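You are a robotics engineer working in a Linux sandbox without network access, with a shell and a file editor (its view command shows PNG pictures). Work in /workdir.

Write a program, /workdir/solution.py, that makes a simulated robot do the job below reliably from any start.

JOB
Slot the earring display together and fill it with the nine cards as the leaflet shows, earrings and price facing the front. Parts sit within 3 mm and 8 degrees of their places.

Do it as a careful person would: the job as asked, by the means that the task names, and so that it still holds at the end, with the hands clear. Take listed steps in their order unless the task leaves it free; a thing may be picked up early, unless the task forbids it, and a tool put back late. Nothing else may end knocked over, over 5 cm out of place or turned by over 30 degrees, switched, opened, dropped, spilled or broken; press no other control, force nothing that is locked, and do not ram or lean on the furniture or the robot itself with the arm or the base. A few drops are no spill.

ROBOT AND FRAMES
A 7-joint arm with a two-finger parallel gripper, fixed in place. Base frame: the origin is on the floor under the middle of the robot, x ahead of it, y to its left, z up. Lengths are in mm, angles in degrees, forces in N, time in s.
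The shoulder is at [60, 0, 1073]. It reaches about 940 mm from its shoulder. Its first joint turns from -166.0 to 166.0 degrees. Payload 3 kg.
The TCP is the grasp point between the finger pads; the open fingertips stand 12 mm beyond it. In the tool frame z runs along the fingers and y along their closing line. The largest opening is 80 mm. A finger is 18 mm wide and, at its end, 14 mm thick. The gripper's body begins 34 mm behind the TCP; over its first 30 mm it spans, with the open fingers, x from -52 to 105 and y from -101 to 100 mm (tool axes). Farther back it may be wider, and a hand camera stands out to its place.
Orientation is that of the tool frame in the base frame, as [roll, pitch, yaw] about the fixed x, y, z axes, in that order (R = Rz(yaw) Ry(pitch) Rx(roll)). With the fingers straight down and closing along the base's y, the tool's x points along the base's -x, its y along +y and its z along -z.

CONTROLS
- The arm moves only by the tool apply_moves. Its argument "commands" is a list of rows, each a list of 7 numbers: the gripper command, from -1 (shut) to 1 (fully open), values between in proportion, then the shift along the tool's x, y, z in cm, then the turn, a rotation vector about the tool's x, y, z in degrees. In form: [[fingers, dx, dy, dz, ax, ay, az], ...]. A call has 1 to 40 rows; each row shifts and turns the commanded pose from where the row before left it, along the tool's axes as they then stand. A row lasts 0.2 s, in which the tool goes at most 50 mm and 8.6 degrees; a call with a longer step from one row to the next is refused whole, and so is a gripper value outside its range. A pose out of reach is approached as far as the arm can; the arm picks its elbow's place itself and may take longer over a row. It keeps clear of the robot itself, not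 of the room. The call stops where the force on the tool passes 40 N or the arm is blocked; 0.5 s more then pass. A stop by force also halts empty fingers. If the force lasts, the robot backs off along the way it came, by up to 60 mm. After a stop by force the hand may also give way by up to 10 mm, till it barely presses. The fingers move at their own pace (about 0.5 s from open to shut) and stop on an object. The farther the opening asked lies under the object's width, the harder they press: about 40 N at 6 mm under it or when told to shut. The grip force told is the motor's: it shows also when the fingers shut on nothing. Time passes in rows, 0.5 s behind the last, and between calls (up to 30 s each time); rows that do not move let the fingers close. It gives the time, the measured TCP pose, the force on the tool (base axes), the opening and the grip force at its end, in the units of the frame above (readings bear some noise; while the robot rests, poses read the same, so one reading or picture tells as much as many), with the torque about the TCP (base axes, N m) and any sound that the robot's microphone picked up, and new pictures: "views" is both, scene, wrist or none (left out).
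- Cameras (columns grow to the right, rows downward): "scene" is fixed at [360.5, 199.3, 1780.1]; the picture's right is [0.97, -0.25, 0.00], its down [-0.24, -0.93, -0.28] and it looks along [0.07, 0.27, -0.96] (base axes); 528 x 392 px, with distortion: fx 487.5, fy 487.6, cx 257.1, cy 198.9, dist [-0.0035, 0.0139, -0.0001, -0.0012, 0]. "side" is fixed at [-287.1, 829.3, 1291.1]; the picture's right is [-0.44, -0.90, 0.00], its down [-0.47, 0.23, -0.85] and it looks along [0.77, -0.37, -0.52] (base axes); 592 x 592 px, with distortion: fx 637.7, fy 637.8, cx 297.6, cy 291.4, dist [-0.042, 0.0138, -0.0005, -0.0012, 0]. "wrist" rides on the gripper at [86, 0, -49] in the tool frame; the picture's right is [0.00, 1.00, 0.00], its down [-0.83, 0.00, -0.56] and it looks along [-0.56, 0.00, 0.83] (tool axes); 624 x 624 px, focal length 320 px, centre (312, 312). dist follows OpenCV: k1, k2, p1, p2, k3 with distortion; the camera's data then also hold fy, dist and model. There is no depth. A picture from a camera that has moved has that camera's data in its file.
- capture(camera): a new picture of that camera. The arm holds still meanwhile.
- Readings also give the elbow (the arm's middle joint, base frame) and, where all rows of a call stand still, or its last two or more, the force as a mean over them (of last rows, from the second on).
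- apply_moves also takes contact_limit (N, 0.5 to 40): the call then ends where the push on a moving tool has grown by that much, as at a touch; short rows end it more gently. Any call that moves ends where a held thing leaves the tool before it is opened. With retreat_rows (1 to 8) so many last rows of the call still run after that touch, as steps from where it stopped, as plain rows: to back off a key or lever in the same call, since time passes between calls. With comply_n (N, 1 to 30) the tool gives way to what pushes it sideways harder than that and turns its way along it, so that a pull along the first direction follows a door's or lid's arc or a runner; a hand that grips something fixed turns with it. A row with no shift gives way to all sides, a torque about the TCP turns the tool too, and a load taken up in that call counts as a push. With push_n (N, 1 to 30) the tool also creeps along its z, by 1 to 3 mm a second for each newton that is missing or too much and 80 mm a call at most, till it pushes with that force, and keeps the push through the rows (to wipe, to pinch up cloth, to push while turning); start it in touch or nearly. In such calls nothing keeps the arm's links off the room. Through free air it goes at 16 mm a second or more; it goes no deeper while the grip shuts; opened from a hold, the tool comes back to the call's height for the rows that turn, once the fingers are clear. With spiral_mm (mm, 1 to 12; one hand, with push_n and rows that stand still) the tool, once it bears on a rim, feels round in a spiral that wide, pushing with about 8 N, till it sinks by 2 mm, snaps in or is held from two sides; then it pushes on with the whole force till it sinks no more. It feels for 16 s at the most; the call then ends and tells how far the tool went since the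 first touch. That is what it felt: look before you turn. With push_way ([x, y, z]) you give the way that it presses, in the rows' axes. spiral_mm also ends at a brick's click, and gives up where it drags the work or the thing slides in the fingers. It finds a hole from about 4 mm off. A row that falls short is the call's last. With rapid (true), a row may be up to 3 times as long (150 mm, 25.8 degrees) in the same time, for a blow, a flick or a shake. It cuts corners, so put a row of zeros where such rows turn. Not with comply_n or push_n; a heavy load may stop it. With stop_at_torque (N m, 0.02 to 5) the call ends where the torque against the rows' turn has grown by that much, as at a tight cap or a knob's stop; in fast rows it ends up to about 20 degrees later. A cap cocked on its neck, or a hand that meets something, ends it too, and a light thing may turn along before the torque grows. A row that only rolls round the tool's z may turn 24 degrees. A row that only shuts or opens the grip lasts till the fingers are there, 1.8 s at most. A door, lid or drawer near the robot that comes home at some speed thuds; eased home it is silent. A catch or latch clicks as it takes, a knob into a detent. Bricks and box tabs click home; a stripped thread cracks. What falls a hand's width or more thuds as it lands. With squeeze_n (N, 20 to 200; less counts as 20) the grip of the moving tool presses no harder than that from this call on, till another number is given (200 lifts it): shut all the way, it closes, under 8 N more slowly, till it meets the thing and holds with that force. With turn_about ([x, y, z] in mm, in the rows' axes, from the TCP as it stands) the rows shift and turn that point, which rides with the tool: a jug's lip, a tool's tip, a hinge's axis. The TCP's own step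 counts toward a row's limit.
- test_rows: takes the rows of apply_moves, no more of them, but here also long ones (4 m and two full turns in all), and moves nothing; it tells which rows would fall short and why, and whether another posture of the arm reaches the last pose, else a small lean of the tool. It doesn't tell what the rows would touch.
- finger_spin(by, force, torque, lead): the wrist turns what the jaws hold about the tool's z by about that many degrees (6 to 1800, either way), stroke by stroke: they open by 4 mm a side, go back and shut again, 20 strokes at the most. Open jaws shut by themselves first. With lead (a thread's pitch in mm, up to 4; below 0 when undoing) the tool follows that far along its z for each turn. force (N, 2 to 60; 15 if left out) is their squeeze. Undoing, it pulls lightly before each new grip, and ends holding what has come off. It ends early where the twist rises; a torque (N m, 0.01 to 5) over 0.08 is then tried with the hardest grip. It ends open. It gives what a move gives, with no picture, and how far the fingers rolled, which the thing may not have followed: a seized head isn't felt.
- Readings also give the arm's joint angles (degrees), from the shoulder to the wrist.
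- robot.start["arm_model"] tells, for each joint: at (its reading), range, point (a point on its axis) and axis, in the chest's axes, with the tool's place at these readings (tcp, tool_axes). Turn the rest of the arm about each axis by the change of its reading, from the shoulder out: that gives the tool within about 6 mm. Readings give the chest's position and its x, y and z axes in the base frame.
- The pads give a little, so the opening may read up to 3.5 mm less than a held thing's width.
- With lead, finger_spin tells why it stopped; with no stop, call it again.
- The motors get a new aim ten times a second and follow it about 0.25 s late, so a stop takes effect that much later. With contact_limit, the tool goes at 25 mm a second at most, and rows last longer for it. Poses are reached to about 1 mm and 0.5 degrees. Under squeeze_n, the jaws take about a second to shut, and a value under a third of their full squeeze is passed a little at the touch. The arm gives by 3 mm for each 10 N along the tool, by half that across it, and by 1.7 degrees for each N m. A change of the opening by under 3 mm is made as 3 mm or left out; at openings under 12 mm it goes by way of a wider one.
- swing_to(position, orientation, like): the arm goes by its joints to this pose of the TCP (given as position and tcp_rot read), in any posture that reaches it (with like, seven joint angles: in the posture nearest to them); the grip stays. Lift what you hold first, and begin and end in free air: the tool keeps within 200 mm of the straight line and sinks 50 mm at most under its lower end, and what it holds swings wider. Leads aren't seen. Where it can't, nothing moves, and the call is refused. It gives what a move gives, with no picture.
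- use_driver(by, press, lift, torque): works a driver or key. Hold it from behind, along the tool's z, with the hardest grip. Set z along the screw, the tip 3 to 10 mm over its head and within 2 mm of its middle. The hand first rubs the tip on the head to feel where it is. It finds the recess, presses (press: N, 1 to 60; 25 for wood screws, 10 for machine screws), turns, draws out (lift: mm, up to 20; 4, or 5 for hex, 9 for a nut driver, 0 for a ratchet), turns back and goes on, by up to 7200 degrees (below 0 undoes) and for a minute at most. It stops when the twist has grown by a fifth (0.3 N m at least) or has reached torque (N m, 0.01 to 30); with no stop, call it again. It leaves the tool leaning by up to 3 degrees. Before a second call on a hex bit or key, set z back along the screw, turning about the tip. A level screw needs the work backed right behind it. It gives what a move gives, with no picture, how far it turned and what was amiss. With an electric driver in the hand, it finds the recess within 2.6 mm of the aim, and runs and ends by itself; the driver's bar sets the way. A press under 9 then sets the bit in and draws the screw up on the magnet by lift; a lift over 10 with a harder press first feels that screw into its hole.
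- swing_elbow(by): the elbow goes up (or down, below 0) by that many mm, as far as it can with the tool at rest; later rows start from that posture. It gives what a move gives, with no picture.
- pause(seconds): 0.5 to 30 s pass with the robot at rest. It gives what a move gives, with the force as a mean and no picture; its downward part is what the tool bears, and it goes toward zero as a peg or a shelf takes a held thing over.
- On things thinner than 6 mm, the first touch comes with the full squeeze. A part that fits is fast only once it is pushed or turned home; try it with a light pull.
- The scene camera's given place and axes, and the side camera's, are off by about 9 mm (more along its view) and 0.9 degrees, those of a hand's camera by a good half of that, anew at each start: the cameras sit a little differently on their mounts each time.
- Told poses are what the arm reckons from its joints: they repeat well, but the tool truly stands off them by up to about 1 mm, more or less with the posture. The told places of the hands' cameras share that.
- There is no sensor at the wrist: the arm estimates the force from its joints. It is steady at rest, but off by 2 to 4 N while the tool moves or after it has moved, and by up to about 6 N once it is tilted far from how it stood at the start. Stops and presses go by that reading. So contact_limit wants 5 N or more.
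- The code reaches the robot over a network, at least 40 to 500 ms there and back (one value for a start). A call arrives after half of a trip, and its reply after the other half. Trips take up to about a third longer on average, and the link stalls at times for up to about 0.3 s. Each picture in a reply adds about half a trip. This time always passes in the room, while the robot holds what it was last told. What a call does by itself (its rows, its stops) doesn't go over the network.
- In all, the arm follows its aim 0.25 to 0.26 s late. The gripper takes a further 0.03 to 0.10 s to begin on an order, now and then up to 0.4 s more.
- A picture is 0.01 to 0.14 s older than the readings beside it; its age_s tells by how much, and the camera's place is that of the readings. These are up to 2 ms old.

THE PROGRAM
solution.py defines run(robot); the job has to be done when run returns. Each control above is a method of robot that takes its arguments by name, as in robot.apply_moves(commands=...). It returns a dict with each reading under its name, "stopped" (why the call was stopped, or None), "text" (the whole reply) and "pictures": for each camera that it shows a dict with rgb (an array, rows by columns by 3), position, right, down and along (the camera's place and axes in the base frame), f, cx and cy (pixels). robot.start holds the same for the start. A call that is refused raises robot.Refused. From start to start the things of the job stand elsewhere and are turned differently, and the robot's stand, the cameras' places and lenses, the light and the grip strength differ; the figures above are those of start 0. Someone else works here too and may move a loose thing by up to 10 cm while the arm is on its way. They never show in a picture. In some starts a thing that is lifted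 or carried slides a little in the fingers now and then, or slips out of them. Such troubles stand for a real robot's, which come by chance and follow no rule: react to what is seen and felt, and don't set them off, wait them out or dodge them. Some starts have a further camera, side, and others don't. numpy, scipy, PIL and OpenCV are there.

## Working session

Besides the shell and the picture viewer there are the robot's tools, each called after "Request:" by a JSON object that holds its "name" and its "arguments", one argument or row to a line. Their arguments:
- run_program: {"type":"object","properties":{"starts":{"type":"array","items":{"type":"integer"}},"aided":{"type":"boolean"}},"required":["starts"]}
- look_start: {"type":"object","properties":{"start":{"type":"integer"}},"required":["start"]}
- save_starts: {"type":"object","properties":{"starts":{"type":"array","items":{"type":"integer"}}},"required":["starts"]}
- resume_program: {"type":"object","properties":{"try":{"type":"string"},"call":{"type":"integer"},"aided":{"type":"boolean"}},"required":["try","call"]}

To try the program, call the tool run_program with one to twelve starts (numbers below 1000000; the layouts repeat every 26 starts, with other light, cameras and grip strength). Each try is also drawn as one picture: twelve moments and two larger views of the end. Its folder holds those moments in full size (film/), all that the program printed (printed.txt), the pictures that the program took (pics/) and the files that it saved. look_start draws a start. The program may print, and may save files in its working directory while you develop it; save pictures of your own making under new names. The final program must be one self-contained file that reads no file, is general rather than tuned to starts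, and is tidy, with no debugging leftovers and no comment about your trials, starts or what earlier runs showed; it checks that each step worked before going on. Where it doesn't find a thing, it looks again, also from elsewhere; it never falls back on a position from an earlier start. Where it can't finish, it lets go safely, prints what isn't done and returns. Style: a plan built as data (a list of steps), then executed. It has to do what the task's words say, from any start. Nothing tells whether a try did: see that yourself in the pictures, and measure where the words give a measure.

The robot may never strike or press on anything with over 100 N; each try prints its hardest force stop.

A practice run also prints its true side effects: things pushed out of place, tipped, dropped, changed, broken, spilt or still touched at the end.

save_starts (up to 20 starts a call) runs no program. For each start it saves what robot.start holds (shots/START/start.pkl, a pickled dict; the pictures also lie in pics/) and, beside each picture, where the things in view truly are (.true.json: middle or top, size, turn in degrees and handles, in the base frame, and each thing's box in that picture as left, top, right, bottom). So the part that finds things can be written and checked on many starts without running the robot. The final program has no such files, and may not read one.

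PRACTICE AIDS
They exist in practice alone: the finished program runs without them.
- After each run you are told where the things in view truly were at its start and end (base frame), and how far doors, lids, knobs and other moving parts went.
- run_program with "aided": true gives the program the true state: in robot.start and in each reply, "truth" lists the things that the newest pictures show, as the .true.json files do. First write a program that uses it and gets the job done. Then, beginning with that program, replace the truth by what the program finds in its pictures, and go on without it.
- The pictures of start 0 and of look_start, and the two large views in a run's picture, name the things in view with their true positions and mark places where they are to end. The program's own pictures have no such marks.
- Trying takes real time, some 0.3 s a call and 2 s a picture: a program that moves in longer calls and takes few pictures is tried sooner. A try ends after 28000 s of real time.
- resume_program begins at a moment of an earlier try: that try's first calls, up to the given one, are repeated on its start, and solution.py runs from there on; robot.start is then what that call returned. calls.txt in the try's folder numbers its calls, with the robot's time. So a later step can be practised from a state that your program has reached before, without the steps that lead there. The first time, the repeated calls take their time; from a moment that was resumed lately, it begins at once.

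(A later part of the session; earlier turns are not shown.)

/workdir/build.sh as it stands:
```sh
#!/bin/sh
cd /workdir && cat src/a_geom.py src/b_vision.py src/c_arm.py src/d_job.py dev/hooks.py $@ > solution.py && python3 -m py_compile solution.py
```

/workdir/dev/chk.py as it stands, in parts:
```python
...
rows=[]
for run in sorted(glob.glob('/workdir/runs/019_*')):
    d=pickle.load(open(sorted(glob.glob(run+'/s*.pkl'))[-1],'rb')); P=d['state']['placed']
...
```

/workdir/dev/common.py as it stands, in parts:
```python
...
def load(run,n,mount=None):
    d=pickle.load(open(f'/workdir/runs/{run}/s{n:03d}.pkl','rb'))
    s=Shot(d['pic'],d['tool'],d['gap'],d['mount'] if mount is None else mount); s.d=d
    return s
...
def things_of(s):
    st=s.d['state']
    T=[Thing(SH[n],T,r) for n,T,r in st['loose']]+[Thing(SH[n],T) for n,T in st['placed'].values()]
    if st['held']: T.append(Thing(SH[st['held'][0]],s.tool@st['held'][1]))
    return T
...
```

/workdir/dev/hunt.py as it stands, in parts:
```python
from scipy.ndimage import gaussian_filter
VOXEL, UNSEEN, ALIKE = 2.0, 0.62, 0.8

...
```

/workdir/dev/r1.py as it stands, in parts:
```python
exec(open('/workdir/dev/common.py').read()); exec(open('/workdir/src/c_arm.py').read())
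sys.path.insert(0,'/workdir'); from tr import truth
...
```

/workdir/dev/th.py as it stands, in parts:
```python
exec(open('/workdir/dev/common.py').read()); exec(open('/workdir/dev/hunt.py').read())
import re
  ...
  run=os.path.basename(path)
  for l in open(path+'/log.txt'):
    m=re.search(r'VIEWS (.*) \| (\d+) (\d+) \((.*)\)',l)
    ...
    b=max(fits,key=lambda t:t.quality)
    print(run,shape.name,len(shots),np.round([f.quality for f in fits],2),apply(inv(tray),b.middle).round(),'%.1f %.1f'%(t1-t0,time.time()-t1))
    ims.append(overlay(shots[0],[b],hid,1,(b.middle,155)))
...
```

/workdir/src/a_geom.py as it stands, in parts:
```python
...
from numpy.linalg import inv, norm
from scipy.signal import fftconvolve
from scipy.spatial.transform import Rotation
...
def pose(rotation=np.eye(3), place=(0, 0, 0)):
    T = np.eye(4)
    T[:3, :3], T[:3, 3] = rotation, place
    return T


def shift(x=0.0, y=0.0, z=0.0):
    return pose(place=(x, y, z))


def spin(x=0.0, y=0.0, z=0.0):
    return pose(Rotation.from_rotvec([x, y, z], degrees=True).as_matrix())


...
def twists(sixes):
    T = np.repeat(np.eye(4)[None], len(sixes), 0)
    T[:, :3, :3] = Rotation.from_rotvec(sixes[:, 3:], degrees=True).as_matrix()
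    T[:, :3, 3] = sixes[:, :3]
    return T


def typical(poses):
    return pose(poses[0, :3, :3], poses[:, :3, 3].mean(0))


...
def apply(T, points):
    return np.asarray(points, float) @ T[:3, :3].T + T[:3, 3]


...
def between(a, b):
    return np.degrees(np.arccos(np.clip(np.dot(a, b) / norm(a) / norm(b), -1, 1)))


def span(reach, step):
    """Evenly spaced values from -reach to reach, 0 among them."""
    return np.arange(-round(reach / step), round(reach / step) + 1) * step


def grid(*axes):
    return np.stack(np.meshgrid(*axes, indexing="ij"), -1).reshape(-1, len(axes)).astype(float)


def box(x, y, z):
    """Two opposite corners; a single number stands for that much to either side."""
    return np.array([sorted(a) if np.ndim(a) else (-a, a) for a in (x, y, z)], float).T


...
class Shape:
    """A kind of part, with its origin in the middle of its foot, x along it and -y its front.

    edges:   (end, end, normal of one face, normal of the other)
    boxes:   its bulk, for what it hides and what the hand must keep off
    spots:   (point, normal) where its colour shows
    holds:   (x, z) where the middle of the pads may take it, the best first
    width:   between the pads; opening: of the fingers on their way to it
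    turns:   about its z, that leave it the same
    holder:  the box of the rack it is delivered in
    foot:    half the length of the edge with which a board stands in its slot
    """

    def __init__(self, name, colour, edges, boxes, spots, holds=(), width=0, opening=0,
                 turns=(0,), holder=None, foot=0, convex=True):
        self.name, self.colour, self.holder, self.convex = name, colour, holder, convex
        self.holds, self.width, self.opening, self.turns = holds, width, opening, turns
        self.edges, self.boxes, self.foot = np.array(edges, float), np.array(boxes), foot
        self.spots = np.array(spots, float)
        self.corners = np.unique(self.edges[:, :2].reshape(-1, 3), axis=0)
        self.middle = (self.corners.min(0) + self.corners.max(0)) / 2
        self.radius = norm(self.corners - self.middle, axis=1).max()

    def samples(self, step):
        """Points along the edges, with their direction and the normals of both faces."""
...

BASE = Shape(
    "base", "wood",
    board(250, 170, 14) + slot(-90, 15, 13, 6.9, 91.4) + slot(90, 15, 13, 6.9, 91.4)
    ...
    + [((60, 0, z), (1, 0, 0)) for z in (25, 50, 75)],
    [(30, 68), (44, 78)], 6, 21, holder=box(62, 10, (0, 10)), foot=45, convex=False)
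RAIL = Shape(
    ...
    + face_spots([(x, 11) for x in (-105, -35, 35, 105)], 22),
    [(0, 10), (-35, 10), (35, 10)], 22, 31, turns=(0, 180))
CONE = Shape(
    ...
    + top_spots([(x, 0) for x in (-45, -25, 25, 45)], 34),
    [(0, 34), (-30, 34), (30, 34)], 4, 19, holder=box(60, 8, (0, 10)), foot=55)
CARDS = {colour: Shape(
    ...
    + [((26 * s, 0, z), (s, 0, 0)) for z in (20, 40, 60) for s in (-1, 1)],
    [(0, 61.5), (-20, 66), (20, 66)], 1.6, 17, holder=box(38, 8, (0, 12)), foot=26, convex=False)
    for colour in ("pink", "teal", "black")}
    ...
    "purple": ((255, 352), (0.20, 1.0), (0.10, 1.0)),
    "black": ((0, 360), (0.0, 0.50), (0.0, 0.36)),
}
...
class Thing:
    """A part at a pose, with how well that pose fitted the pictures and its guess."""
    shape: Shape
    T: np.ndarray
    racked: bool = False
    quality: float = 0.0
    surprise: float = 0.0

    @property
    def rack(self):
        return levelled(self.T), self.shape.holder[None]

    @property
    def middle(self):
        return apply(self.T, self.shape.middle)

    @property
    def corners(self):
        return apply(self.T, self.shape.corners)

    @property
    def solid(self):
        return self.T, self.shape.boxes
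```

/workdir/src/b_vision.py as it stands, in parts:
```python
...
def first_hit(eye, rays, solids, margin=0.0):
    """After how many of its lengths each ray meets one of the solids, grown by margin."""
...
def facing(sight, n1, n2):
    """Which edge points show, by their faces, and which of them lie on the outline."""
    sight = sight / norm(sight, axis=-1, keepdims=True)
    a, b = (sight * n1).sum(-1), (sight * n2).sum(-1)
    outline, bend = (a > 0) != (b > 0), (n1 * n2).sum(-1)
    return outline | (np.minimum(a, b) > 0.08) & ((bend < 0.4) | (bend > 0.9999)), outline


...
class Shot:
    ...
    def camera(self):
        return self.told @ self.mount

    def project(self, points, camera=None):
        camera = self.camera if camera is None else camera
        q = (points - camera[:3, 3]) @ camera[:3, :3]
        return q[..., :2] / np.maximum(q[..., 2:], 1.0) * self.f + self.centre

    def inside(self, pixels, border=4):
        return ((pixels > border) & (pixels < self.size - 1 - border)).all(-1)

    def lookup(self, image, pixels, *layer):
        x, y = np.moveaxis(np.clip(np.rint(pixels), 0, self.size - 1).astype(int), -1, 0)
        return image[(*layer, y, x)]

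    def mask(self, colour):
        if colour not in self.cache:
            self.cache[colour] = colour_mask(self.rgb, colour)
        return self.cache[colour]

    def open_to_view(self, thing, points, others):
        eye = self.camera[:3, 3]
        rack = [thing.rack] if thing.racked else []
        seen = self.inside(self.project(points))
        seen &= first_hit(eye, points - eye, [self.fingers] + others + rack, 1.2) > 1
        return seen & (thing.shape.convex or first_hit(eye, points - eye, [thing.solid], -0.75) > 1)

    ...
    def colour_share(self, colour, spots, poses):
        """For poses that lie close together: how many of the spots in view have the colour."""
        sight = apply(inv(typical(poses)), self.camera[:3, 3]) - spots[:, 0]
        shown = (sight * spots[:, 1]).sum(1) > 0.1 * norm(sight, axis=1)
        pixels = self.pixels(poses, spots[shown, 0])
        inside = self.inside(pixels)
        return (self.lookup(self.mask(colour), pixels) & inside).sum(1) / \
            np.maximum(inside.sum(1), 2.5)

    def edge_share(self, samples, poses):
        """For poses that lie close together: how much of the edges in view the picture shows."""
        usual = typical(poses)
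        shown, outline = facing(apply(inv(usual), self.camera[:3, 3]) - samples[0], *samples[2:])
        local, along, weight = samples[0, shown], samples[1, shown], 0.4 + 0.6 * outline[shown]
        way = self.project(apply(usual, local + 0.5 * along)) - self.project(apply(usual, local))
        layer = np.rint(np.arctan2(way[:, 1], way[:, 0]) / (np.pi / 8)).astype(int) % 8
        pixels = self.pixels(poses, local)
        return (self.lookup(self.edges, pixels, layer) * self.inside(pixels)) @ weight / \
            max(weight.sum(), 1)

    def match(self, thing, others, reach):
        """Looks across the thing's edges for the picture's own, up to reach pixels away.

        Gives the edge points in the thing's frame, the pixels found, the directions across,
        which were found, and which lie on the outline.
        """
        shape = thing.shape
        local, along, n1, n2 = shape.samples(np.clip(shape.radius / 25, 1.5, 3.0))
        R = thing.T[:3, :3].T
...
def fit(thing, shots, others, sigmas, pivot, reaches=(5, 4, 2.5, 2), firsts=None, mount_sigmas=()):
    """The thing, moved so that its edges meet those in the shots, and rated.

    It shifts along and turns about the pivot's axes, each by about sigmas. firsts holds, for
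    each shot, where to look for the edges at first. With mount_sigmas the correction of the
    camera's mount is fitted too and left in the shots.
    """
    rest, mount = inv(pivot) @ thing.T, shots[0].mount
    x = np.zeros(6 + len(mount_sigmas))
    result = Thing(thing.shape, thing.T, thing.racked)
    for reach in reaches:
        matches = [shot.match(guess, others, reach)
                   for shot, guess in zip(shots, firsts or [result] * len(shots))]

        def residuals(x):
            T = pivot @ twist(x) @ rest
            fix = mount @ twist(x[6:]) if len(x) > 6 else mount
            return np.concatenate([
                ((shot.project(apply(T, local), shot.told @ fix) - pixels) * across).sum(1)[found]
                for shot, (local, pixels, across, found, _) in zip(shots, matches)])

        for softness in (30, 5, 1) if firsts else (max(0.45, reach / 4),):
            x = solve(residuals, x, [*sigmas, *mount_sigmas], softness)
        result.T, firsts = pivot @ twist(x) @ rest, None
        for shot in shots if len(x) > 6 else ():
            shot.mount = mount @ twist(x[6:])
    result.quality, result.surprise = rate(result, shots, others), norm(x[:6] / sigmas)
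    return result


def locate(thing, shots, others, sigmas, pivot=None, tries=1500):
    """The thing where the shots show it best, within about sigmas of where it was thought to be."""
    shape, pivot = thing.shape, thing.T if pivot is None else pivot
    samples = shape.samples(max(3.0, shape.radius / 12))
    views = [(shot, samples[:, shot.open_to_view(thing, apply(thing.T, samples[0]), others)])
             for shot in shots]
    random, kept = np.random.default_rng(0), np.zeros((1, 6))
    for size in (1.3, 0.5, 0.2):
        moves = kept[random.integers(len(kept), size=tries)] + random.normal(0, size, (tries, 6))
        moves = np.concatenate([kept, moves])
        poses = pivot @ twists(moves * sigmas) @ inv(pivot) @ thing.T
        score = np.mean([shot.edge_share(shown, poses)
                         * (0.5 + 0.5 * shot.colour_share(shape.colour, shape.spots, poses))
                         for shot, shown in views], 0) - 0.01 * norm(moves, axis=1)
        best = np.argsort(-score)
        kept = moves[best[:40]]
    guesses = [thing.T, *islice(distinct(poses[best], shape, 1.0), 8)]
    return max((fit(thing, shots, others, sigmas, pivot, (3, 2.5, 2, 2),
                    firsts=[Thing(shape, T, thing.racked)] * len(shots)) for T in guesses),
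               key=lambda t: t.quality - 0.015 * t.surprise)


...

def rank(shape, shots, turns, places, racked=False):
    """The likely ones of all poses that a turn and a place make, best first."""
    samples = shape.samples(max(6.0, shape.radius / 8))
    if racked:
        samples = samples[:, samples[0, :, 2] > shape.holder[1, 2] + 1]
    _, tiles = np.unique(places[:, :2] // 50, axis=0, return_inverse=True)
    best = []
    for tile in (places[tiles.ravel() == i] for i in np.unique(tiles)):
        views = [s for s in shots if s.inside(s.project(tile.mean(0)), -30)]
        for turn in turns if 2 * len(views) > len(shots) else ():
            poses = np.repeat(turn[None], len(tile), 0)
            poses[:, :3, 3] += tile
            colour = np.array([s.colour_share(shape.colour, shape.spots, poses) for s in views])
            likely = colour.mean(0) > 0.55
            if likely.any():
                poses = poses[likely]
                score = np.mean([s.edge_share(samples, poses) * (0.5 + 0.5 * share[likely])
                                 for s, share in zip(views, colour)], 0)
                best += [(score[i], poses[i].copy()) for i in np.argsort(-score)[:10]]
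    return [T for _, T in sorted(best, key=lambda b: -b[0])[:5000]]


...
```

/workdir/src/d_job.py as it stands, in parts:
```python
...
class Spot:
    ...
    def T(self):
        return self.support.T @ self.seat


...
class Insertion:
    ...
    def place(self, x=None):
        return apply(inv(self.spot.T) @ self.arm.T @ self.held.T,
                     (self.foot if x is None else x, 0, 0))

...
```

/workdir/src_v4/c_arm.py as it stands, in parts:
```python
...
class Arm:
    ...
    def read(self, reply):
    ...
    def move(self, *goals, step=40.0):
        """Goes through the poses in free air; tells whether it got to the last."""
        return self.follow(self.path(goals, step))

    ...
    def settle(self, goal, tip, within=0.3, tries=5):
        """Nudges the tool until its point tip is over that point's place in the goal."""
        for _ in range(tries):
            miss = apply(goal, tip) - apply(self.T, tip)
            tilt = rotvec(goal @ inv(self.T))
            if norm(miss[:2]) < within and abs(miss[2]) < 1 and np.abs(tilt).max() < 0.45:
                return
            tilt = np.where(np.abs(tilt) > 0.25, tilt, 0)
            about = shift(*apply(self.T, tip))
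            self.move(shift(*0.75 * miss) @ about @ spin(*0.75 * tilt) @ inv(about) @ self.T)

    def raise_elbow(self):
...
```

View /workdir/v1.png

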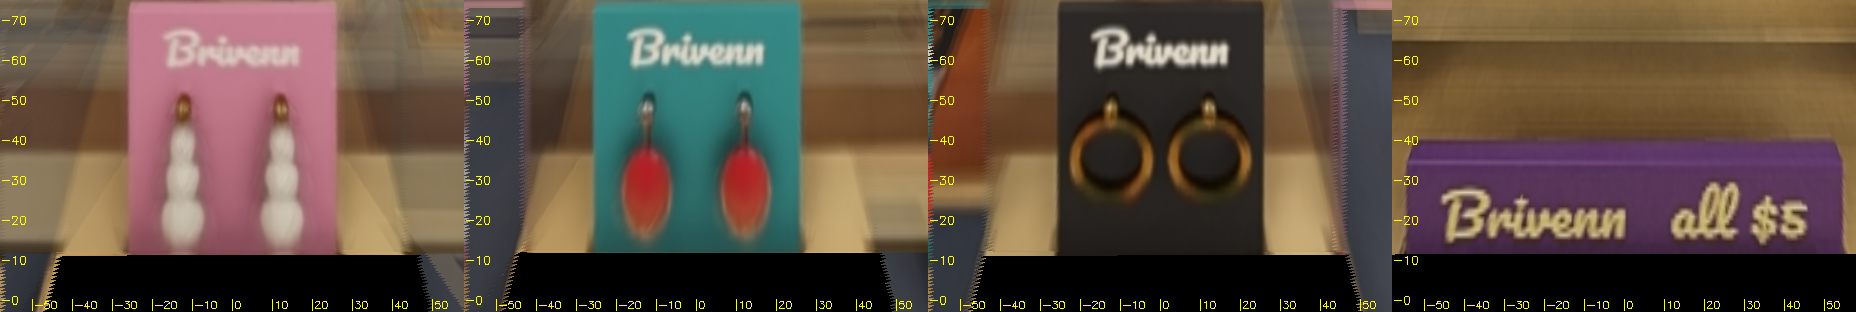

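```bash
cd /workdir && cp -r src src_v5 && python3 - <<'EOF'
def edit(path, pairs):
    s=open(path).read()
    for a,b in pairs:
        if isinstance(a,tuple):
            i=s.index(a[0]); j=s.index(a[1],i); s=s[:i]+b+s[j:]
        else:
            assert s.count(a)==1,(path,a,s.count(a)); s=s.replace(a,b)
    open(path,'w').write(s)

edit('src/a_geom.py',[
("from scipy.signal import fftconvolve","from scipy.ndimage import gaussian_filter\nfrom scipy.signal import fftconvolve"),
('''    return pose(poses[0, :3, :3], poses[:, :3, 3].mean(0))
''','''    return pose(poses[0, :3, :3], poses[:, :3, 3].mean(0))[None]


def about(point, T):
    return shift(*point) @ T @ inv(shift(*point))
'''),
('''    foot:    half the length of the edge with which a board stands in its slot
''','''    foot:    half the length of the edge with which a board stands in its slot
    marks:   (points, normal) of its lettering or slots, which tell its flips apart
    flips:   turns about its middle that leave its outline the same
    pinch:   (x, z, heading, width) where a stiff board that lies flat is taken by its edges
'''),
('''                 turns=(0,), holder=None, foot=0, convex=True):
''','''                 turns=(0,), holder=None, foot=0, convex=True, marks=None, flips=(), pinch=None):
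'''),
('''        self.spots = np.array(spots, float)
''','''        self.spots, self.marks, self.pinch = np.array(spots, float), marks, pinch
'''),
('''        self.radius = norm(self.corners - self.middle, axis=1).max()
''','''        self.radius = norm(self.corners - self.middle, axis=1).max()
        self.flips = [about(self.middle, turn) for turn in (np.eye(4), *flips)]
'''),
('''BASE = Shape(
''','''HALF_TURNS = [spin(x=180), spin(y=180), spin(z=180)]
BASE = Shape(
'''),
("holder=box(62, 10, (0, 10)), foot=45, convex=False)","holder=box(62, 10, (0, 10)), foot=45, convex=False,\n    pinch=(40, 76, 0, 40))"),
("22, 31, turns=(0, 180))","22, 31, turns=(0, 180),\n    marks=(grid((-80, -60, -10, 10, 60, 80), span(3, 0.75), [20]), (0, 0, 1)),\n    flips=[spin(x=a) for a in (90, 180, 270)])"),
("holder=box(60, 8, (0, 10)), foot=55)","holder=box(60, 8, (0, 10)), foot=55,\n    marks=(grid(span(44, 2), [-1.8], (20.5, 22, 24)), (0, -1, 0)), flips=HALF_TURNS,\n    pinch=(0, 17, 90, 34))"),
("holder=box(38, 8, (0, 12)), foot=26, convex=False)","holder=box(38, 8, (0, 12)), foot=26, convex=False,\n    marks=(grid(span(16, 1.6), [-0.8], (60, 62, 64)), (0, -1, 0)), flips=HALF_TURNS)"),
('''    """A part at a pose, with how well that pose fitted the pictures and its guess."""
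''','''    """A part at a pose, with how well that pose fitted the pictures and its guess.

    It stands in its rack, or rests on something flat, or is astray and may lie any way.
    """
'''),
('''    racked: bool = False
''','''    racked: bool = False
    astray: bool = False
'''),
('"black": ((0, 360), (0.0, 0.50), (0.0, 0.36))','"black": ((0, 360), (0.0, 0.50), (0.0, 0.33))'),
])

edit('src/b_vision.py',[
("sight = apply(inv(typical(poses)), self.camera[:3, 3]) - spots[:, 0]","sight = (inv(typical(poses)) @ self.camera)[0, :3, 3] - spots[:, 0]"),
(('    def edge_share(','    def match('),'''    def edge_share(self, samples, poses, close=True):
        """For each pose, how much of the edges in view the picture shows.

        Of poses that lie close together, one tells for all which edges those are.
        """
        usual = typical(poses) if close else poses
        shown, outline = facing((inv(usual) @ self.camera)[:, None, :3, 3] - samples[0], *samples[2:])
        local, along = samples[:2, shown.any(0)]
        weight = (shown * (0.4 + 0.6 * outline))[:, shown.any(0)]
        way = self.pixels(usual, local + 0.5 * along) - self.pixels(usual, local)
        layer = np.rint(np.arctan2(way[..., 1], way[..., 0]) / (np.pi / 8)).astype(int) % 8
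        pixels = self.pixels(poses, local)
        return (self.lookup(self.edges, pixels, layer) * self.inside(pixels) * weight).sum(1) / \\
            np.maximum(weight.sum(1), 1)

    def depth_map(self, solids):
        pixels = grid(*(np.arange(1, n, 3) for n in self.size))
        rays = np.c_[(pixels - self.centre) / self.f, np.ones(len(pixels))] @ self.camera[:3, :3].T
        depth = first_hit(self.camera[:3, 3], rays, solids, 0.5).reshape((self.size + 1) // 3).T
        return cv2.resize(np.float32(depth), tuple(self.size), interpolation=cv2.INTER_NEAREST)

    def votes(self, colour, points, alike, unlike):
        """0 to 1: how much speaks for a thing of this colour at each point.

        The colour counts for less in front of known solids that are alike.
        """
        alike, unlike = self.depth_map(alike), self.depth_map([self.fingers] + unlike)
        votes = 0.15 + np.where(alike < unlike, 0.65, 0.85) \\
            * cv2.GaussianBlur(np.float32(self.mask(colour)), (0, 0), 1)
        pixels, depth = self.project(points), apply(inv(self.camera), points)[:, 2]
        seen = self.inside(pixels) & (depth < self.lookup(np.minimum(alike, unlike), pixels) + 3)
        return np.where(seen, self.lookup(votes, pixels), 0.62)

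'''),
("result = Thing(thing.shape, thing.T, thing.racked)","result = replace(thing)"),
("firsts=[Thing(shape, T, thing.racked)] * len(shots))","firsts=[replace(thing, T=T)] * len(shots))"),
('''def rank(shape''','''def marked(thing, shots, others):
    """Above 0 if the shots show the thing's marks, below 0 if they show a blank in their place."""
    points, normal = thing.shape.marks
    points, evidence = apply(thing.T, points), 0.0
    for shot in shots:
        shown = shot.open_to_view(thing, points, others)
        if between(shot.camera[:3, 3] - points.mean(0), thing.T[:3, :3] @ normal) < 72 \\
                and shown.mean() > 0.5:
            green = np.log(shot.lookup(shot.soft, shot.project(points[shown]))[:, 1] + 10)
            evidence += min(np.ptp(np.percentile(green, (10, 90))) - 0.15, 0.15)
    return evidence


def right_way_round(thing, shots, others, expected):
    """The flip of the thing that its marks bear out, or else the one nearest to the expected."""
    def merit(flipped):
        return marked(flipped, shots, others) + 0.015 * np.trace(expected[:3, :3].T @ flipped.T[:3, :3])

    flips = [replace(thing, T=thing.T @ flip) for flip in thing.shape.flips]
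    return max(flips, key=merit) if thing.shape.marks else thing


def hunt(shape, shots, alike, unlike, region, cell=2.0):
    """Likely poses, best first, of a part that may lie any way about the region's origin.

    The shots vote on where in space its colour is. Many guesses then climb toward filling that
    room, and at last toward the pictures' edges too.
    """
    random = np.random.default_rng(0)
    axes = span(140, cell), span(140, cell), np.arange(-14, 180, cell)
    cells, corner = apply(region, grid(*axes)), region @ shift(*(a[0] for a in axes))
    sharp = np.prod([shot.votes(shape.colour, cells, alike, unlike) for shot in shots], 0)
    sharp = np.pad(sharp.reshape([len(a) for a in axes])[1:-1, 1:-1, 1:-1], 1)
    soft = gaussian_filter(sharp, 1.5)
    samples = random.permutation(shape.samples(3.0), axis=1)[:, :80]
    edge, _, n1, n2 = samples
    inner, outer = edge - 1.5 * n1 - min(1.5, shape.width / 2) * n2, edge + 3.5 * n1 + 1.5 * n2

    def filled(votes, poses, local):
        q = np.float32(inv(corner) @ poses)[:, :3] @ np.float32(np.c_[local, np.ones(len(local))].T)
        i = np.clip(np.rint(q / cell).astype(int), 0, np.array(votes.shape)[:, None] - 1)
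        return votes[i[:, 0], i[:, 1], i[:, 2]].mean(1)

    seeds = random.choice(cells[np.argsort(-soft.ravel())[:3000]], 60000)
    turns = Rotation.from_quat(random.normal(size=(len(seeds), 4)))
    poses = twists(np.c_[seeds - turns.apply(random.choice(inner, len(seeds))),
                         turns.as_rotvec(degrees=True)])
    poses = poses[np.argsort(-filled(soft, poses, inner))[:600]]
    levers = norm(np.cross(np.eye(3)[:, None], shape.corners - shape.middle), axis=2).max(1)
    for size in np.geomspace(8, 0.5, 50):
        moves = random.standard_t(2, (len(poses), 16, 6)) * (random.random((len(poses), 16, 6)) < 0.5)
        moves = (moves * size * np.r_[1, 1, 1, np.degrees(1 / levers)]).reshape(-1, 6)
        moves = about(shape.middle, twists(moves)).reshape(-1, 16, 4, 4)
        moves[:, :len(shape.flips)] = shape.flips
        tries, votes = (poses[:, None] @ moves).reshape(-1, 4, 4), soft if size > 2.3 else sharp
        score = filled(votes, tries, inner) - 0.7 * filled(votes, tries, outer)
        if votes is sharp:
            score += 0.5 * np.mean([shot.edge_share(samples, tries, False) for shot in shots], 0)
        best = score.reshape(-1, 16).argmax(1) + 16 * np.arange(len(poses))
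        poses = tries[best[np.argsort(-score[best])[:int(0.95 * len(poses))]]]
    return poses


def rank(shape'''),
])
edit('src/c_arm.py',[('''            about = shift(*apply(self.T, tip))
            self.move(shift(*0.75 * miss) @ about @ spin(*0.75 * tilt) @ inv(about) @ self.T)
''','''            self.move(shift(*0.75 * miss) @ about(apply(self.T, tip), spin(*0.75 * tilt)) @ self.T)
''')])
open('dev/edit.py','w').write('''def edit(path, pairs):
    s=open(path).read()
    for a,b in pairs:
        if isinstance(a,tuple):
            i=s.index(a[0]); j=s.index(a[1],i); s=s[:i]+b+s[j:]
        else:
            assert s.count(a)==1,(path,a,s.count(a)); s=s.replace(a,b)
    open(path,'w').write(s)
''')
s=open('dev/th.py').read().replace("; exec(open('/workdir/dev/hunt.py').read())","")
s=s.replace("    print(run,","    b=right_way_round(b,shots,hid,tray); print(np.round([marked(replace(b,T=b.T@f),shots,hid) for f in shape.flips],2) if shape.marks else '',(inv(tray)@b.T)[:3,2].round(1),end=' ')\n    print(run,")
open('dev/th.py','w').write(s)
EOF
python3 dev/th.py '02[12]_*' 'side rail plaque' | cut -c1-125
cat > dev/tm.py <<'EOF'
exec(open('/workdir/dev/common.py').read())
import re
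from collections import defaultdict
R=defaultdict(list)
for path in sorted(glob.glob('/workdir/runs/019_*'))+glob.glob('/workdir/runs/018_*'):
    run=os.path.basename(path)
    for l in open(path+'/log.txt'):
        if '] ==' in l: name=l.split('== ')[1].strip()
        m=re.match(r'\[s(\d+) c\d+\] look \((.*?)\) \((.*?)\) (\S+)',l)
        if not m or float(m.group(4))<.7 or 'side' in name or 'cone' in name: continue
        n=int(m.group(1)); shots=[load(run,k) for k in (n-1,n)]; tray=shots[1].d['state']['tray']
        p=apply(tray,np.array(m.group(2).split(),float)); T=things_of(shots[1]); t=min(T,key=lambda t:norm(t.T[:3,3]-p))
        hid=[o.solid for o in T if o is not t]
        t=replace(t,T=pose((t.T@spin(*np.array(m.group(3).split(),float)))[:3,:3],p))
        v=[marked(replace(t,T=t.T@f),shots,hid) for f in t.shape.flips]
        R[t.shape.name,t.racked].append([v[0],v[0]-max(v[1:])])
for k,v in R.items(): print(k,len(v),np.percentile(v,(0,5,50),axis=0).T.round(2).tolist())
EOF
python3 dev/tm.py
```

```text
 [-0.  0.  1.] 021_start0 side 4 [0.86 0.51] [-202.   77.   45.] 6.1 2.7
[0.15 0.   0.15 0.  ] [-0. -0.  1.] 021_start0 plaque 4 [0.99 0.99] [113. -60.  31.] 5.8 1.9
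 [-0. -0.  1.] 021_start30 side 4 [0.93 0.52 0.77 0.38] [90. 15. 50.] 6.1 5.1
[ 0.6   0.   -0.34  0.  ] [0.2 1.  0.1] 021_start30 plaque 4 [0.97 0.39] [ 42. -65.  15.] 5.9 1.9
 [ 1. -0. -0.] 021_start31 side 4 [0.91 0.25 0.3 ] [-105.   16.   16.] 5.9 3.9
 [ 1.  -0.1  0. ] 021_start31 side 4 [0.91 0.32 0.41 0.47] [112.  15.  16.] 5.7 4.8
[ 0.   -0.43  0.   -0.35] [-0.2 -1.   0.2] 021_start31 plaque 4 [0.99 0.99] [154. -64.  15.] 5.3 1.9
 [-1.   0.2  0.1] 021_start43 side 4 [0.9] [-182.   22.   25.] 5.3 1.3
 [ 0.6 -0.8 -0. ] 021_start43 side 4 [0.89 0.89 0.27 0.28] [-83.  17.  25.] 5.4 4.9
[0.15 0.   0.15 0.  ] [ 0. -0.  1.] 021_start43 plaque 4 [0.83] [276. -54.  16.] 5.5 1.0
[0.55 0.15 0.   0.  ] [-0.  0.  1.] 022_start0 rail 4 [0.64 0.61 0.64 0.62] [-42.  10.  86.] 6.1 6.2
[0.15 0.   0.01 0.  ] [-0.1  0.   1. ] 022_start0 plaque 4 [0.97 0.98 0.7 ] [  8. -68.  26.] 6.1 2.9
[ 0.6   0.    0.   -0.11] [ 0. -0.  1.] 022_start1 rail 4 [0.97] [-265.  -45.   10.] 6.1 1.4
[0.59 0.   0.   0.15] [-0.1 -0.1  1. ] 022_start1 rail 4 [0.54 0.52] [-242.   10.   16.] 6.0 2.9
[ 0.6   0.   -0.24  0.  ] [-0.4  0.8  0.4] 022_start1 plaque 4 [0.96] [ 124. -102.    9.] 5.7 1.0
[0.45 0.   0.   0.05] [-0.4 -0.   0.9] 022_start32 rail 4 [0.97 0.96 0.61 0.97] [-196.   16.   53.] 5.9 6.1
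[ 0.45  0.   -0.25  0.  ] [ 0.3  0.9 -0.2] 022_start32 plaque 4 [0.95] [138. -32.  32.] 5.6 1.0
[ 0.45 -0.32  0.    0.  ] [-0.   0.3  0.9] 022_start33 rail 4 [0.96] [-17.  11.  73.] 6.1 1.8
[ 0.45  0.    0.   -0.17] [ 0. -0.  1.] 022_start33 rail 4 [0.97 0.98 0.97 0.98] [ 3. 53. 97.] 5.9 5.8
[ 0.   -0.46  0.   -0.47] [ 0.  -1.  -0.3] 022_start33 plaque 4 [0.95 0.95] [222. -77.   6.] 5.5 1.8
[ 0.6   0.    0.   -0.03] [ 0. -0.  1.] 022_start34 rail 4 [0.98 0.75] [-272.  -44.   10.] 6.0 2.9
[ 0.6   0.    0.   -0.02] [ 0. -0.  1.] 022_start34 rail 4 [0.96 0.89 0.76 0.68] [-273.   -1.   10.] 6.2 5.9
[ 0.  -0.4  0.  -0.4] [ 0.6 -0.8 -0.2] 022_start34 plaque 4 [0.86] [ 114. -100.   11.] 5.2 1.0
('rail', False) 55 [[0.3, 0.3, 0.3], [0.23, 0.3, 0.3]]
('plaque', True) 8 [[0.15, 0.15, 0.15], [0.0, 0.0, 0.11]]
('plaque', False) 9 [[0.15, 0.15, 0.3], [0.08, 0.11, 0.19]]
('pink card', True) 21 [[0.04, 0.06, 0.13], [-0.06, -0.06, 0.03]]
('pink card', False) 21 [[0.02, 0.05, 0.13], [0.02, 0.05, 0.13]]
('teal card', True) 23 [[0.06, 0.08, 0.15], [-0.04, -0.0, 0.02]]
('teal card', False) 22 [[0.05, 0.05, 0.13], [0.05, 0.05, 0.13]]
('black card', True) 21 [[0.15, 0.15, 0.15], [0.0, 0.0, 0.0]]
('black card', False) 23 [[0.15, 0.15, 0.15], [0.15, 0.15, 0.15]]
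```

```bash
cd /workdir && ls && wc -l src/*.py dev/hooks.py && cat build.sh && cat src/a_geom.py
```

```text
__pycache__
build.sh
dev
lg.sh
m1.png
m2.png
pics
runs
shots
solution.py
src
src_v1
src_v2
src_v3
src_v4
src_v5
start0
tr.py
v1.png
v2.png
  318 src/a_geom.py
  418 src/b_vision.py
  123 src/c_arm.py
  714 src/d_job.py
   31 dev/hooks.py
 1604 total
#!/bin/sh
cd /workdir && cat src/a_geom.py src/b_vision.py src/c_arm.py src/d_job.py dev/hooks.py $@ > solution.py && python3 -m py_compile solution.py
"""Slots the earring display together and fills it with the nine cards.

Every part is found by fitting its outline to pictures of the hand camera. It is measured again
in the fingers over its place, set in by feel, and checked in a picture before the next step.
Poses are 4 x 4 matrices. The tray's frame has its origin under the middle of the display's
base, x to the display's right, y to its back and z up. Lengths are in mm, angles in degrees.
"""
from dataclasses import dataclass, replace
from functools import lru_cache
from itertools import chain, islice, product

import cv2
import numpy as np
from numpy.linalg import inv, norm
from scipy.ndimage import gaussian_filter
from scipy.signal import fftconvolve
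from scipy.spatial.transform import Rotation


# ---------------------------------------------------------------- poses

def pose(rotation=np.eye(3), place=(0, 0, 0)):
    T = np.eye(4)
    T[:3, :3], T[:3, 3] = rotation, place
    return T


def shift(x=0.0, y=0.0, z=0.0):
    return pose(place=(x, y, z))


def spin(x=0.0, y=0.0, z=0.0):
    return pose(Rotation.from_rotvec([x, y, z], degrees=True).as_matrix())


def twist(six):
    return shift(*six[:3]) @ spin(*six[3:6])


def twists(sixes):
    T = np.repeat(np.eye(4)[None], len(sixes), 0)
    T[:, :3, :3] = Rotation.from_rotvec(sixes[:, 3:], degrees=True).as_matrix()
    T[:, :3, 3] = sixes[:, :3]
    return T


def typical(poses):
    return pose(poses[0, :3, :3], poses[:, :3, 3].mean(0))[None]


def about(point, T):
    return shift(*point) @ T @ inv(shift(*point))


def rotvec(T):
    return Rotation.from_matrix(T[:3, :3]).as_rotvec(degrees=True)


def apply(T, points):
    return np.asarray(points, float) @ T[:3, :3].T + T[:3, 3]


def heading(vector):
    return np.degrees(np.arctan2(vector[1], vector[0]))


def wrap(angle):
    return (angle + 180) % 360 - 180


def levelled(T):
    return shift(*T[:3, 3]) @ spin(z=heading(T[:3, 1]) - 90)


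def between(a, b):
    return np.degrees(np.arccos(np.clip(np.dot(a, b) / norm(a) / norm(b), -1, 1)))


def span(reach, step):
    """Evenly spaced values from -reach to reach, 0 among them."""
    return np.arange(-round(reach / step), round(reach / step) + 1) * step


def grid(*axes):
    return np.stack(np.meshgrid(*axes, indexing="ij"), -1).reshape(-1, len(axes)).astype(float)


def box(x, y, z):
    """Two opposite corners; a single number stands for that much to either side."""
    return np.array([sorted(a) if np.ndim(a) else (-a, a) for a in (x, y, z)], float).T


def clearance(T, boxes, solids):
    """At least how far the boxes at the pose T are from the solids, each a pose with boxes."""
    frames = inv(T) @ np.array([S for S, parts in solids for _ in parts])
    theirs = np.concatenate([parts for _, parts in solids])
    sides = frames[:, :3, :3].transpose(0, 2, 1)
    middles = frames[:, :3, 3] + np.einsum("mi,mij->mj", theirs.mean(1), sides)
    own = np.broadcast_to(np.eye(3), sides.shape)
    slant = np.cross(own[:, :, None], sides[:, None]).reshape(-1, 9, 3)
    axes = np.concatenate([own, sides, slant], 1)
    length = norm(axes, axis=2, keepdims=True)
    axes = np.where(length > 1e-6, axes / np.maximum(length, 1e-6), (0, 0, 1))
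    apart = np.abs(axes @ boxes.mean(1).T - axes @ middles[:, :, None])
    apart -= np.abs(axes) @ (boxes[:, 1] - boxes[:, 0]).T / 2
    apart -= np.abs(axes @ frames[:, :3, :3]) @ (theirs[:, 1] - theirs[:, 0])[:, :, None] / 2
    return apart.max(1).min()


# ---------------------------------------------------------------- the kit

class Shape:
    """A kind of part, with its origin in the middle of its foot, x along it and -y its front.

    edges:   (end, end, normal of one face, normal of the other)
    boxes:   its bulk, for what it hides and what the hand must keep off
    spots:   (point, normal) where its colour shows
    holds:   (x, z) where the middle of the pads may take it, the best first
    width:   between the pads; opening: of the fingers on their way to it
    turns:   about its z, that leave it the same
    holder:  the box of the rack it is delivered in
    foot:    half the length of the edge with which a board stands in its slot
    marks:   (points, normal) of its lettering or slots, which tell its flips apart
    flips:   turns about its middle that leave its outline the same
    pinch:   (x, z, heading, width) where a stiff board that lies flat is taken by its edges
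    """

    def __init__(self, name, colour, edges, boxes, spots, holds=(), width=0, opening=0,
                 turns=(0,), holder=None, foot=0, convex=True, marks=None, flips=(), pinch=None):
        self.name, self.colour, self.holder, self.convex = name, colour, holder, convex
        self.holds, self.width, self.opening, self.turns = holds, width, opening, turns
        self.edges, self.boxes, self.foot = np.array(edges, float), np.array(boxes), foot
        self.spots, self.marks, self.pinch = np.array(spots, float), marks, pinch
        self.corners = np.unique(self.edges[:, :2].reshape(-1, 3), axis=0)
        self.middle = (self.corners.min(0) + self.corners.max(0)) / 2
        self.radius = norm(self.corners - self.middle, axis=1).max()
        self.flips = [about(self.middle, turn) for turn in (np.eye(4), *flips)]

    def samples(self, step):
        """Points along the edges, with their direction and the normals of both faces."""
        rows = []
        for a, b, n1, n2 in self.edges:
            length = norm(b - a)
            count = max(1, round(length / step))
            rows += [(a + (b - a) * (i + 0.5) / count, (b - a) / length, n1, n2)
                     for i in range(count)]
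        return np.array(rows).transpose(1, 0, 2)


def prism(profile, thickness):
    """Edges of a board whose outline runs anticlockwise in x and z."""
    p = np.array(profile, float)
    along = np.roll(p, -1, 0) - p
    out = np.c_[along[:, 1], 0 * along[:, 0], -along[:, 0]] / norm(along, axis=1)[:, None]
    h, edges = thickness / 2, []
    for i, (x, z) in enumerate(p):
        x2, z2 = p[i] + along[i]
        edges += [((x, s * h, z), (x2, s * h, z2), out[i], (0, s, 0)) for s in (-1, 1)]
        edges.append(((x, -h, z), (x, h, z), out[i - 1], out[i]))
    return edges


def board(length, thickness, height):
    x = length / 2
    return prism([(-x, 0), (x, 0), (x, height), (-x, height)], thickness)


def slot(x, y, z, dx, dy):
    p = [(x + i * dx / 2, y + j * dy / 2, z) for i, j in ((-1, -1), (1, -1), (1, 1), (-1, 1))]
    return [(p[i - 1], p[i], (0, 0, 1), (0, 0, 1)) for i in range(4)]


def hole(radius, facets=12):
    p = [apply(spin(z=360 * k / facets), (radius, 0, 0)) for k in range(facets)]
    return [(p[i - 1], p[i], (0, 0, -1), (0, 0, -1)) for i in range(facets)]


def lathe(profile, facets, axis=(0, 0)):
    """Edges of a round thing whose outline (radius, z) runs from its foot to its top."""
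    def at(k, r, z):
        a = 2 * np.pi * k / facets
        return np.array([r * np.cos(a), r * np.sin(a), z])

    steps = np.diff(profile, axis=0)
    out = [(0, -1)] + [np.array([dz, -dr]) / np.hypot(dr, dz) for dr, dz in steps] + [(0, 1)]
    edges = []
    for k, (i, p) in product(range(facets), enumerate(profile)):
        edges.append((at(k, *p), at(k + 1, *p), at(k + 0.5, *out[i]), at(k + 0.5, *out[i + 1])))
        if i:
            edges.append((at(k, *profile[i - 1]), at(k, *p),
                          at(k - 0.5, *out[i]), at(k + 0.5, *out[i])))
    return [(a + (*axis, 0), b + (*axis, 0), n1, n2) for a, b, n1, n2 in edges]


def face_spots(points, thickness):
    return [((x, s * thickness / 2, z), (0, s, 0)) for x, z in points for s in (-1, 1)]


def top_spots(points, z):
    return [((x, y, z), (0, 0, 1)) for x, y in points]


HALF_TURNS = [spin(x=180), spin(y=180), spin(z=180)]
BASE = Shape(
    "base", "wood",
    board(250, 170, 14) + slot(-90, 15, 13, 6.9, 91.4) + slot(90, 15, 13, 6.9, 91.4)
    + slot(0, -68, 13, 111.4, 4.9)
    + [e for x in (-102, 102) for e in lathe([(3, 14), (3, 23.5)], 12, (x, -66))],
    [box(125, 85, (0, 14))],
    top_spots(product((-115, -40, 40, 115), (-50, 75)), 14))
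SIDE = Shape(
    "side", "brown",
    prism([(-45, 0), (45, 0), (45, 10), (60, 10)]
          + [(x + dx, z + dz) for x, z in ((38, 92), (-2, 62), (-42, 32))
             for dx, dz in ((22, 0), (12.7, 0), (11.3, -6), (-11.3, -6), (-12.7, 0), (-18, 0))]
          + [(-60, 10), (-45, 10)], 6),
    [box(45, 3, (0, 26)), box(60, 3, (10, 26)), box((-20, 60), 3, (10, 56)),
     box((20, 60), 3, (10, 86))]
    + [box(x, 3, (z - 8, z)) for x, z in (((-60, -53.5), 32), ((-30.5, -20), 32),
                                          ((-20, -13.5), 62), ((9.5, 20), 62),
                                          ((20, 26.5), 92), ((49.5, 60), 92))],
    face_spots([(-52, 19), (-30, 19), (-12, 49), (10, 49), (0, 25), (28, 79), (52, 79), (52, 50),
                (52, 22)], 6) + top_spots([(38, 0)], 86)
    + [((60, 0, z), (1, 0, 0)) for z in (25, 50, 75)],
    [(30, 68), (44, 78)], 6, 21, holder=box(62, 10, (0, 10)), foot=45, convex=False,
    pinch=(40, 76, 0, 40))
RAIL = Shape(
    "rail", "wood",
    board(230, 22, 20) + [e for x in (-70, 0, 70) for e in slot(x, 0, 19, 52.8, 2.0)],
    [box(115, 11, (0, 20))],
    top_spots(product((-108, -70, -35, 35, 70, 108), (-6, 6)), 20)
    + face_spots([(x, 11) for x in (-105, -35, 35, 105)], 22),
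    [(0, 10), (-35, 10), (35, 10)], 22, 31, turns=(0, 180),
    marks=(grid((-80, -60, -10, 10, 60, 80), span(3, 0.75), [20]), (0, 0, 1)),
    flips=[spin(x=a) for a in (90, 180, 270)])
CONE = Shape(
    "cone", "brown", lathe([(12.5, 0), (12.5, 13), (3.5, 48), (1.2, 50)], 24) + hole(3.6),
    [box(10.5, 10.5, (0, 18)), box(7.5, 7.5, (18, 34)), box(4, 4, (34, 50))],
    [((r * c, r * s, z), (c, s, 0.1)) for r, z in ((8, 7), (7, 20), (3, 36))
     for c, s in ((1, 0), (0, 1), (-1, 0), (0, -1))],
    [(0, 12), (0, 16)], 25, 40, turns=range(0, 360, 15))
PLAQUE = Shape(
    "plaque", "purple", board(109.6, 3.6, 33.8), [box(55, 2, (0, 34))],
    [((x, -2, 31), (0, -1, 0)) for x in (-50, -25, 0, 25, 50)]
    + top_spots([(x, 0) for x in (-45, -25, 25, 45)], 34),
    [(0, 34), (-30, 34), (30, 34)], 4, 19, holder=box(60, 8, (0, 10)), foot=55,
    marks=(grid(span(44, 2), [-1.8], (20.5, 22, 24)), (0, -1, 0)), flips=HALF_TURNS,
    pinch=(0, 17, 90, 34))
CARDS = {colour: Shape(
    colour + " card", colour, board(52, 1.6, 72),
    [box(26, 0.8, (0, 72)), box((-21, -4), (-5.5, -1), (22, 52)), box((4, 21), (-5.5, -1), (22, 52))],
    face_spots([(-22, 68), (0, 69), (22, 68), (-22, 54), (22, 54), (0, 52), (0, 20)], 1.6)
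    + [((26 * s, 0, z), (s, 0, 0)) for z in (20, 40, 60) for s in (-1, 1)],
    [(0, 61.5), (-20, 66), (20, 66)], 1.6, 17, holder=box(38, 8, (0, 12)), foot=26, convex=False,
    marks=(grid(span(16, 1.6), [-0.8], (60, 62, 64)), (0, -1, 0)), flips=HALF_TURNS)
    for colour in ("pink", "teal", "black")}

# Hue, saturation and value ranges. A hue range may pass through 0.
COLOURS = {
    "mat": ((195, 260), (0.08, 0.60), (0.10, 0.85)),
    "wood": ((27, 75), (0.12, 0.75), (0.28, 1.0)),
    "brown": ((355, 33), (0.42, 1.0), (0.10, 1.0)),
    "pink": ((305, 14), (0.14, 0.62), (0.28, 1.0)),
    "teal": ((135, 200), (0.26, 1.0), (0.15, 1.0)),
    "purple": ((255, 352), (0.20, 1.0), (0.10, 1.0)),
    "black": ((0, 360), (0.0, 0.50), (0.0, 0.33)),
}


def colour_mask(rgb, colour):
    h, s, v = cv2.split(cv2.cvtColor(cv2.GaussianBlur(rgb.astype(np.float32) / 255, (0, 0), 0.8),
                                     cv2.COLOR_RGB2HSV))
    (h0, h1), (s0, s1), (v0, v1) = COLOURS[colour]
    hue = (h >= h0) & (h <= h1) if h0 < h1 else (h >= h0) | (h <= h1)
    return hue & (s >= s0) & (s <= s1) & (v >= v0) & (v <= v1 + 0.01)


def finger_boxes(gap):
    g = gap / 2
    return np.array([box(x, (s * (g + y0), s * (g + y1)), z) for s in (-1, 1)
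                     for x, y0, y1, z in ((9.3, 0, 14.3, (-5.5, 12)), (10, 7, 20, (-14, -5.5)),
                                          (10.5, 10, 27, (-34, -14)))])


HAND_BOXES = np.array([
    box(24, 101, (-50, -34)), box(32, 101, (-140, -50)), box((-53, 0), 26, (-90, -45)),
    box((78, 97), 14, (-80, -45)), box((78, 107), 14, (-80, -56)), box((0, 90), 8, (-100, -64)),
    box(50, 55, (-260, -95))])


@dataclass(eq=False)
class Thing:
    """A part at a pose, with how well that pose fitted the pictures and its guess.

    It stands in its rack, or rests on something flat, or is astray and may lie any way.
    """
    shape: Shape
    T: np.ndarray
    racked: bool = False
    astray: bool = False
    quality: float = 0.0
    surprise: float = 0.0

    @property
    def rack(self):
        return levelled(self.T), self.shape.holder[None]

    @property
    def middle(self):
        return apply(self.T, self.shape.middle)

    @property
    def corners(self):
        return apply(self.T, self.shape.corners)

    @property
    def solid(self):
        return self.T, self.shape.boxes
```

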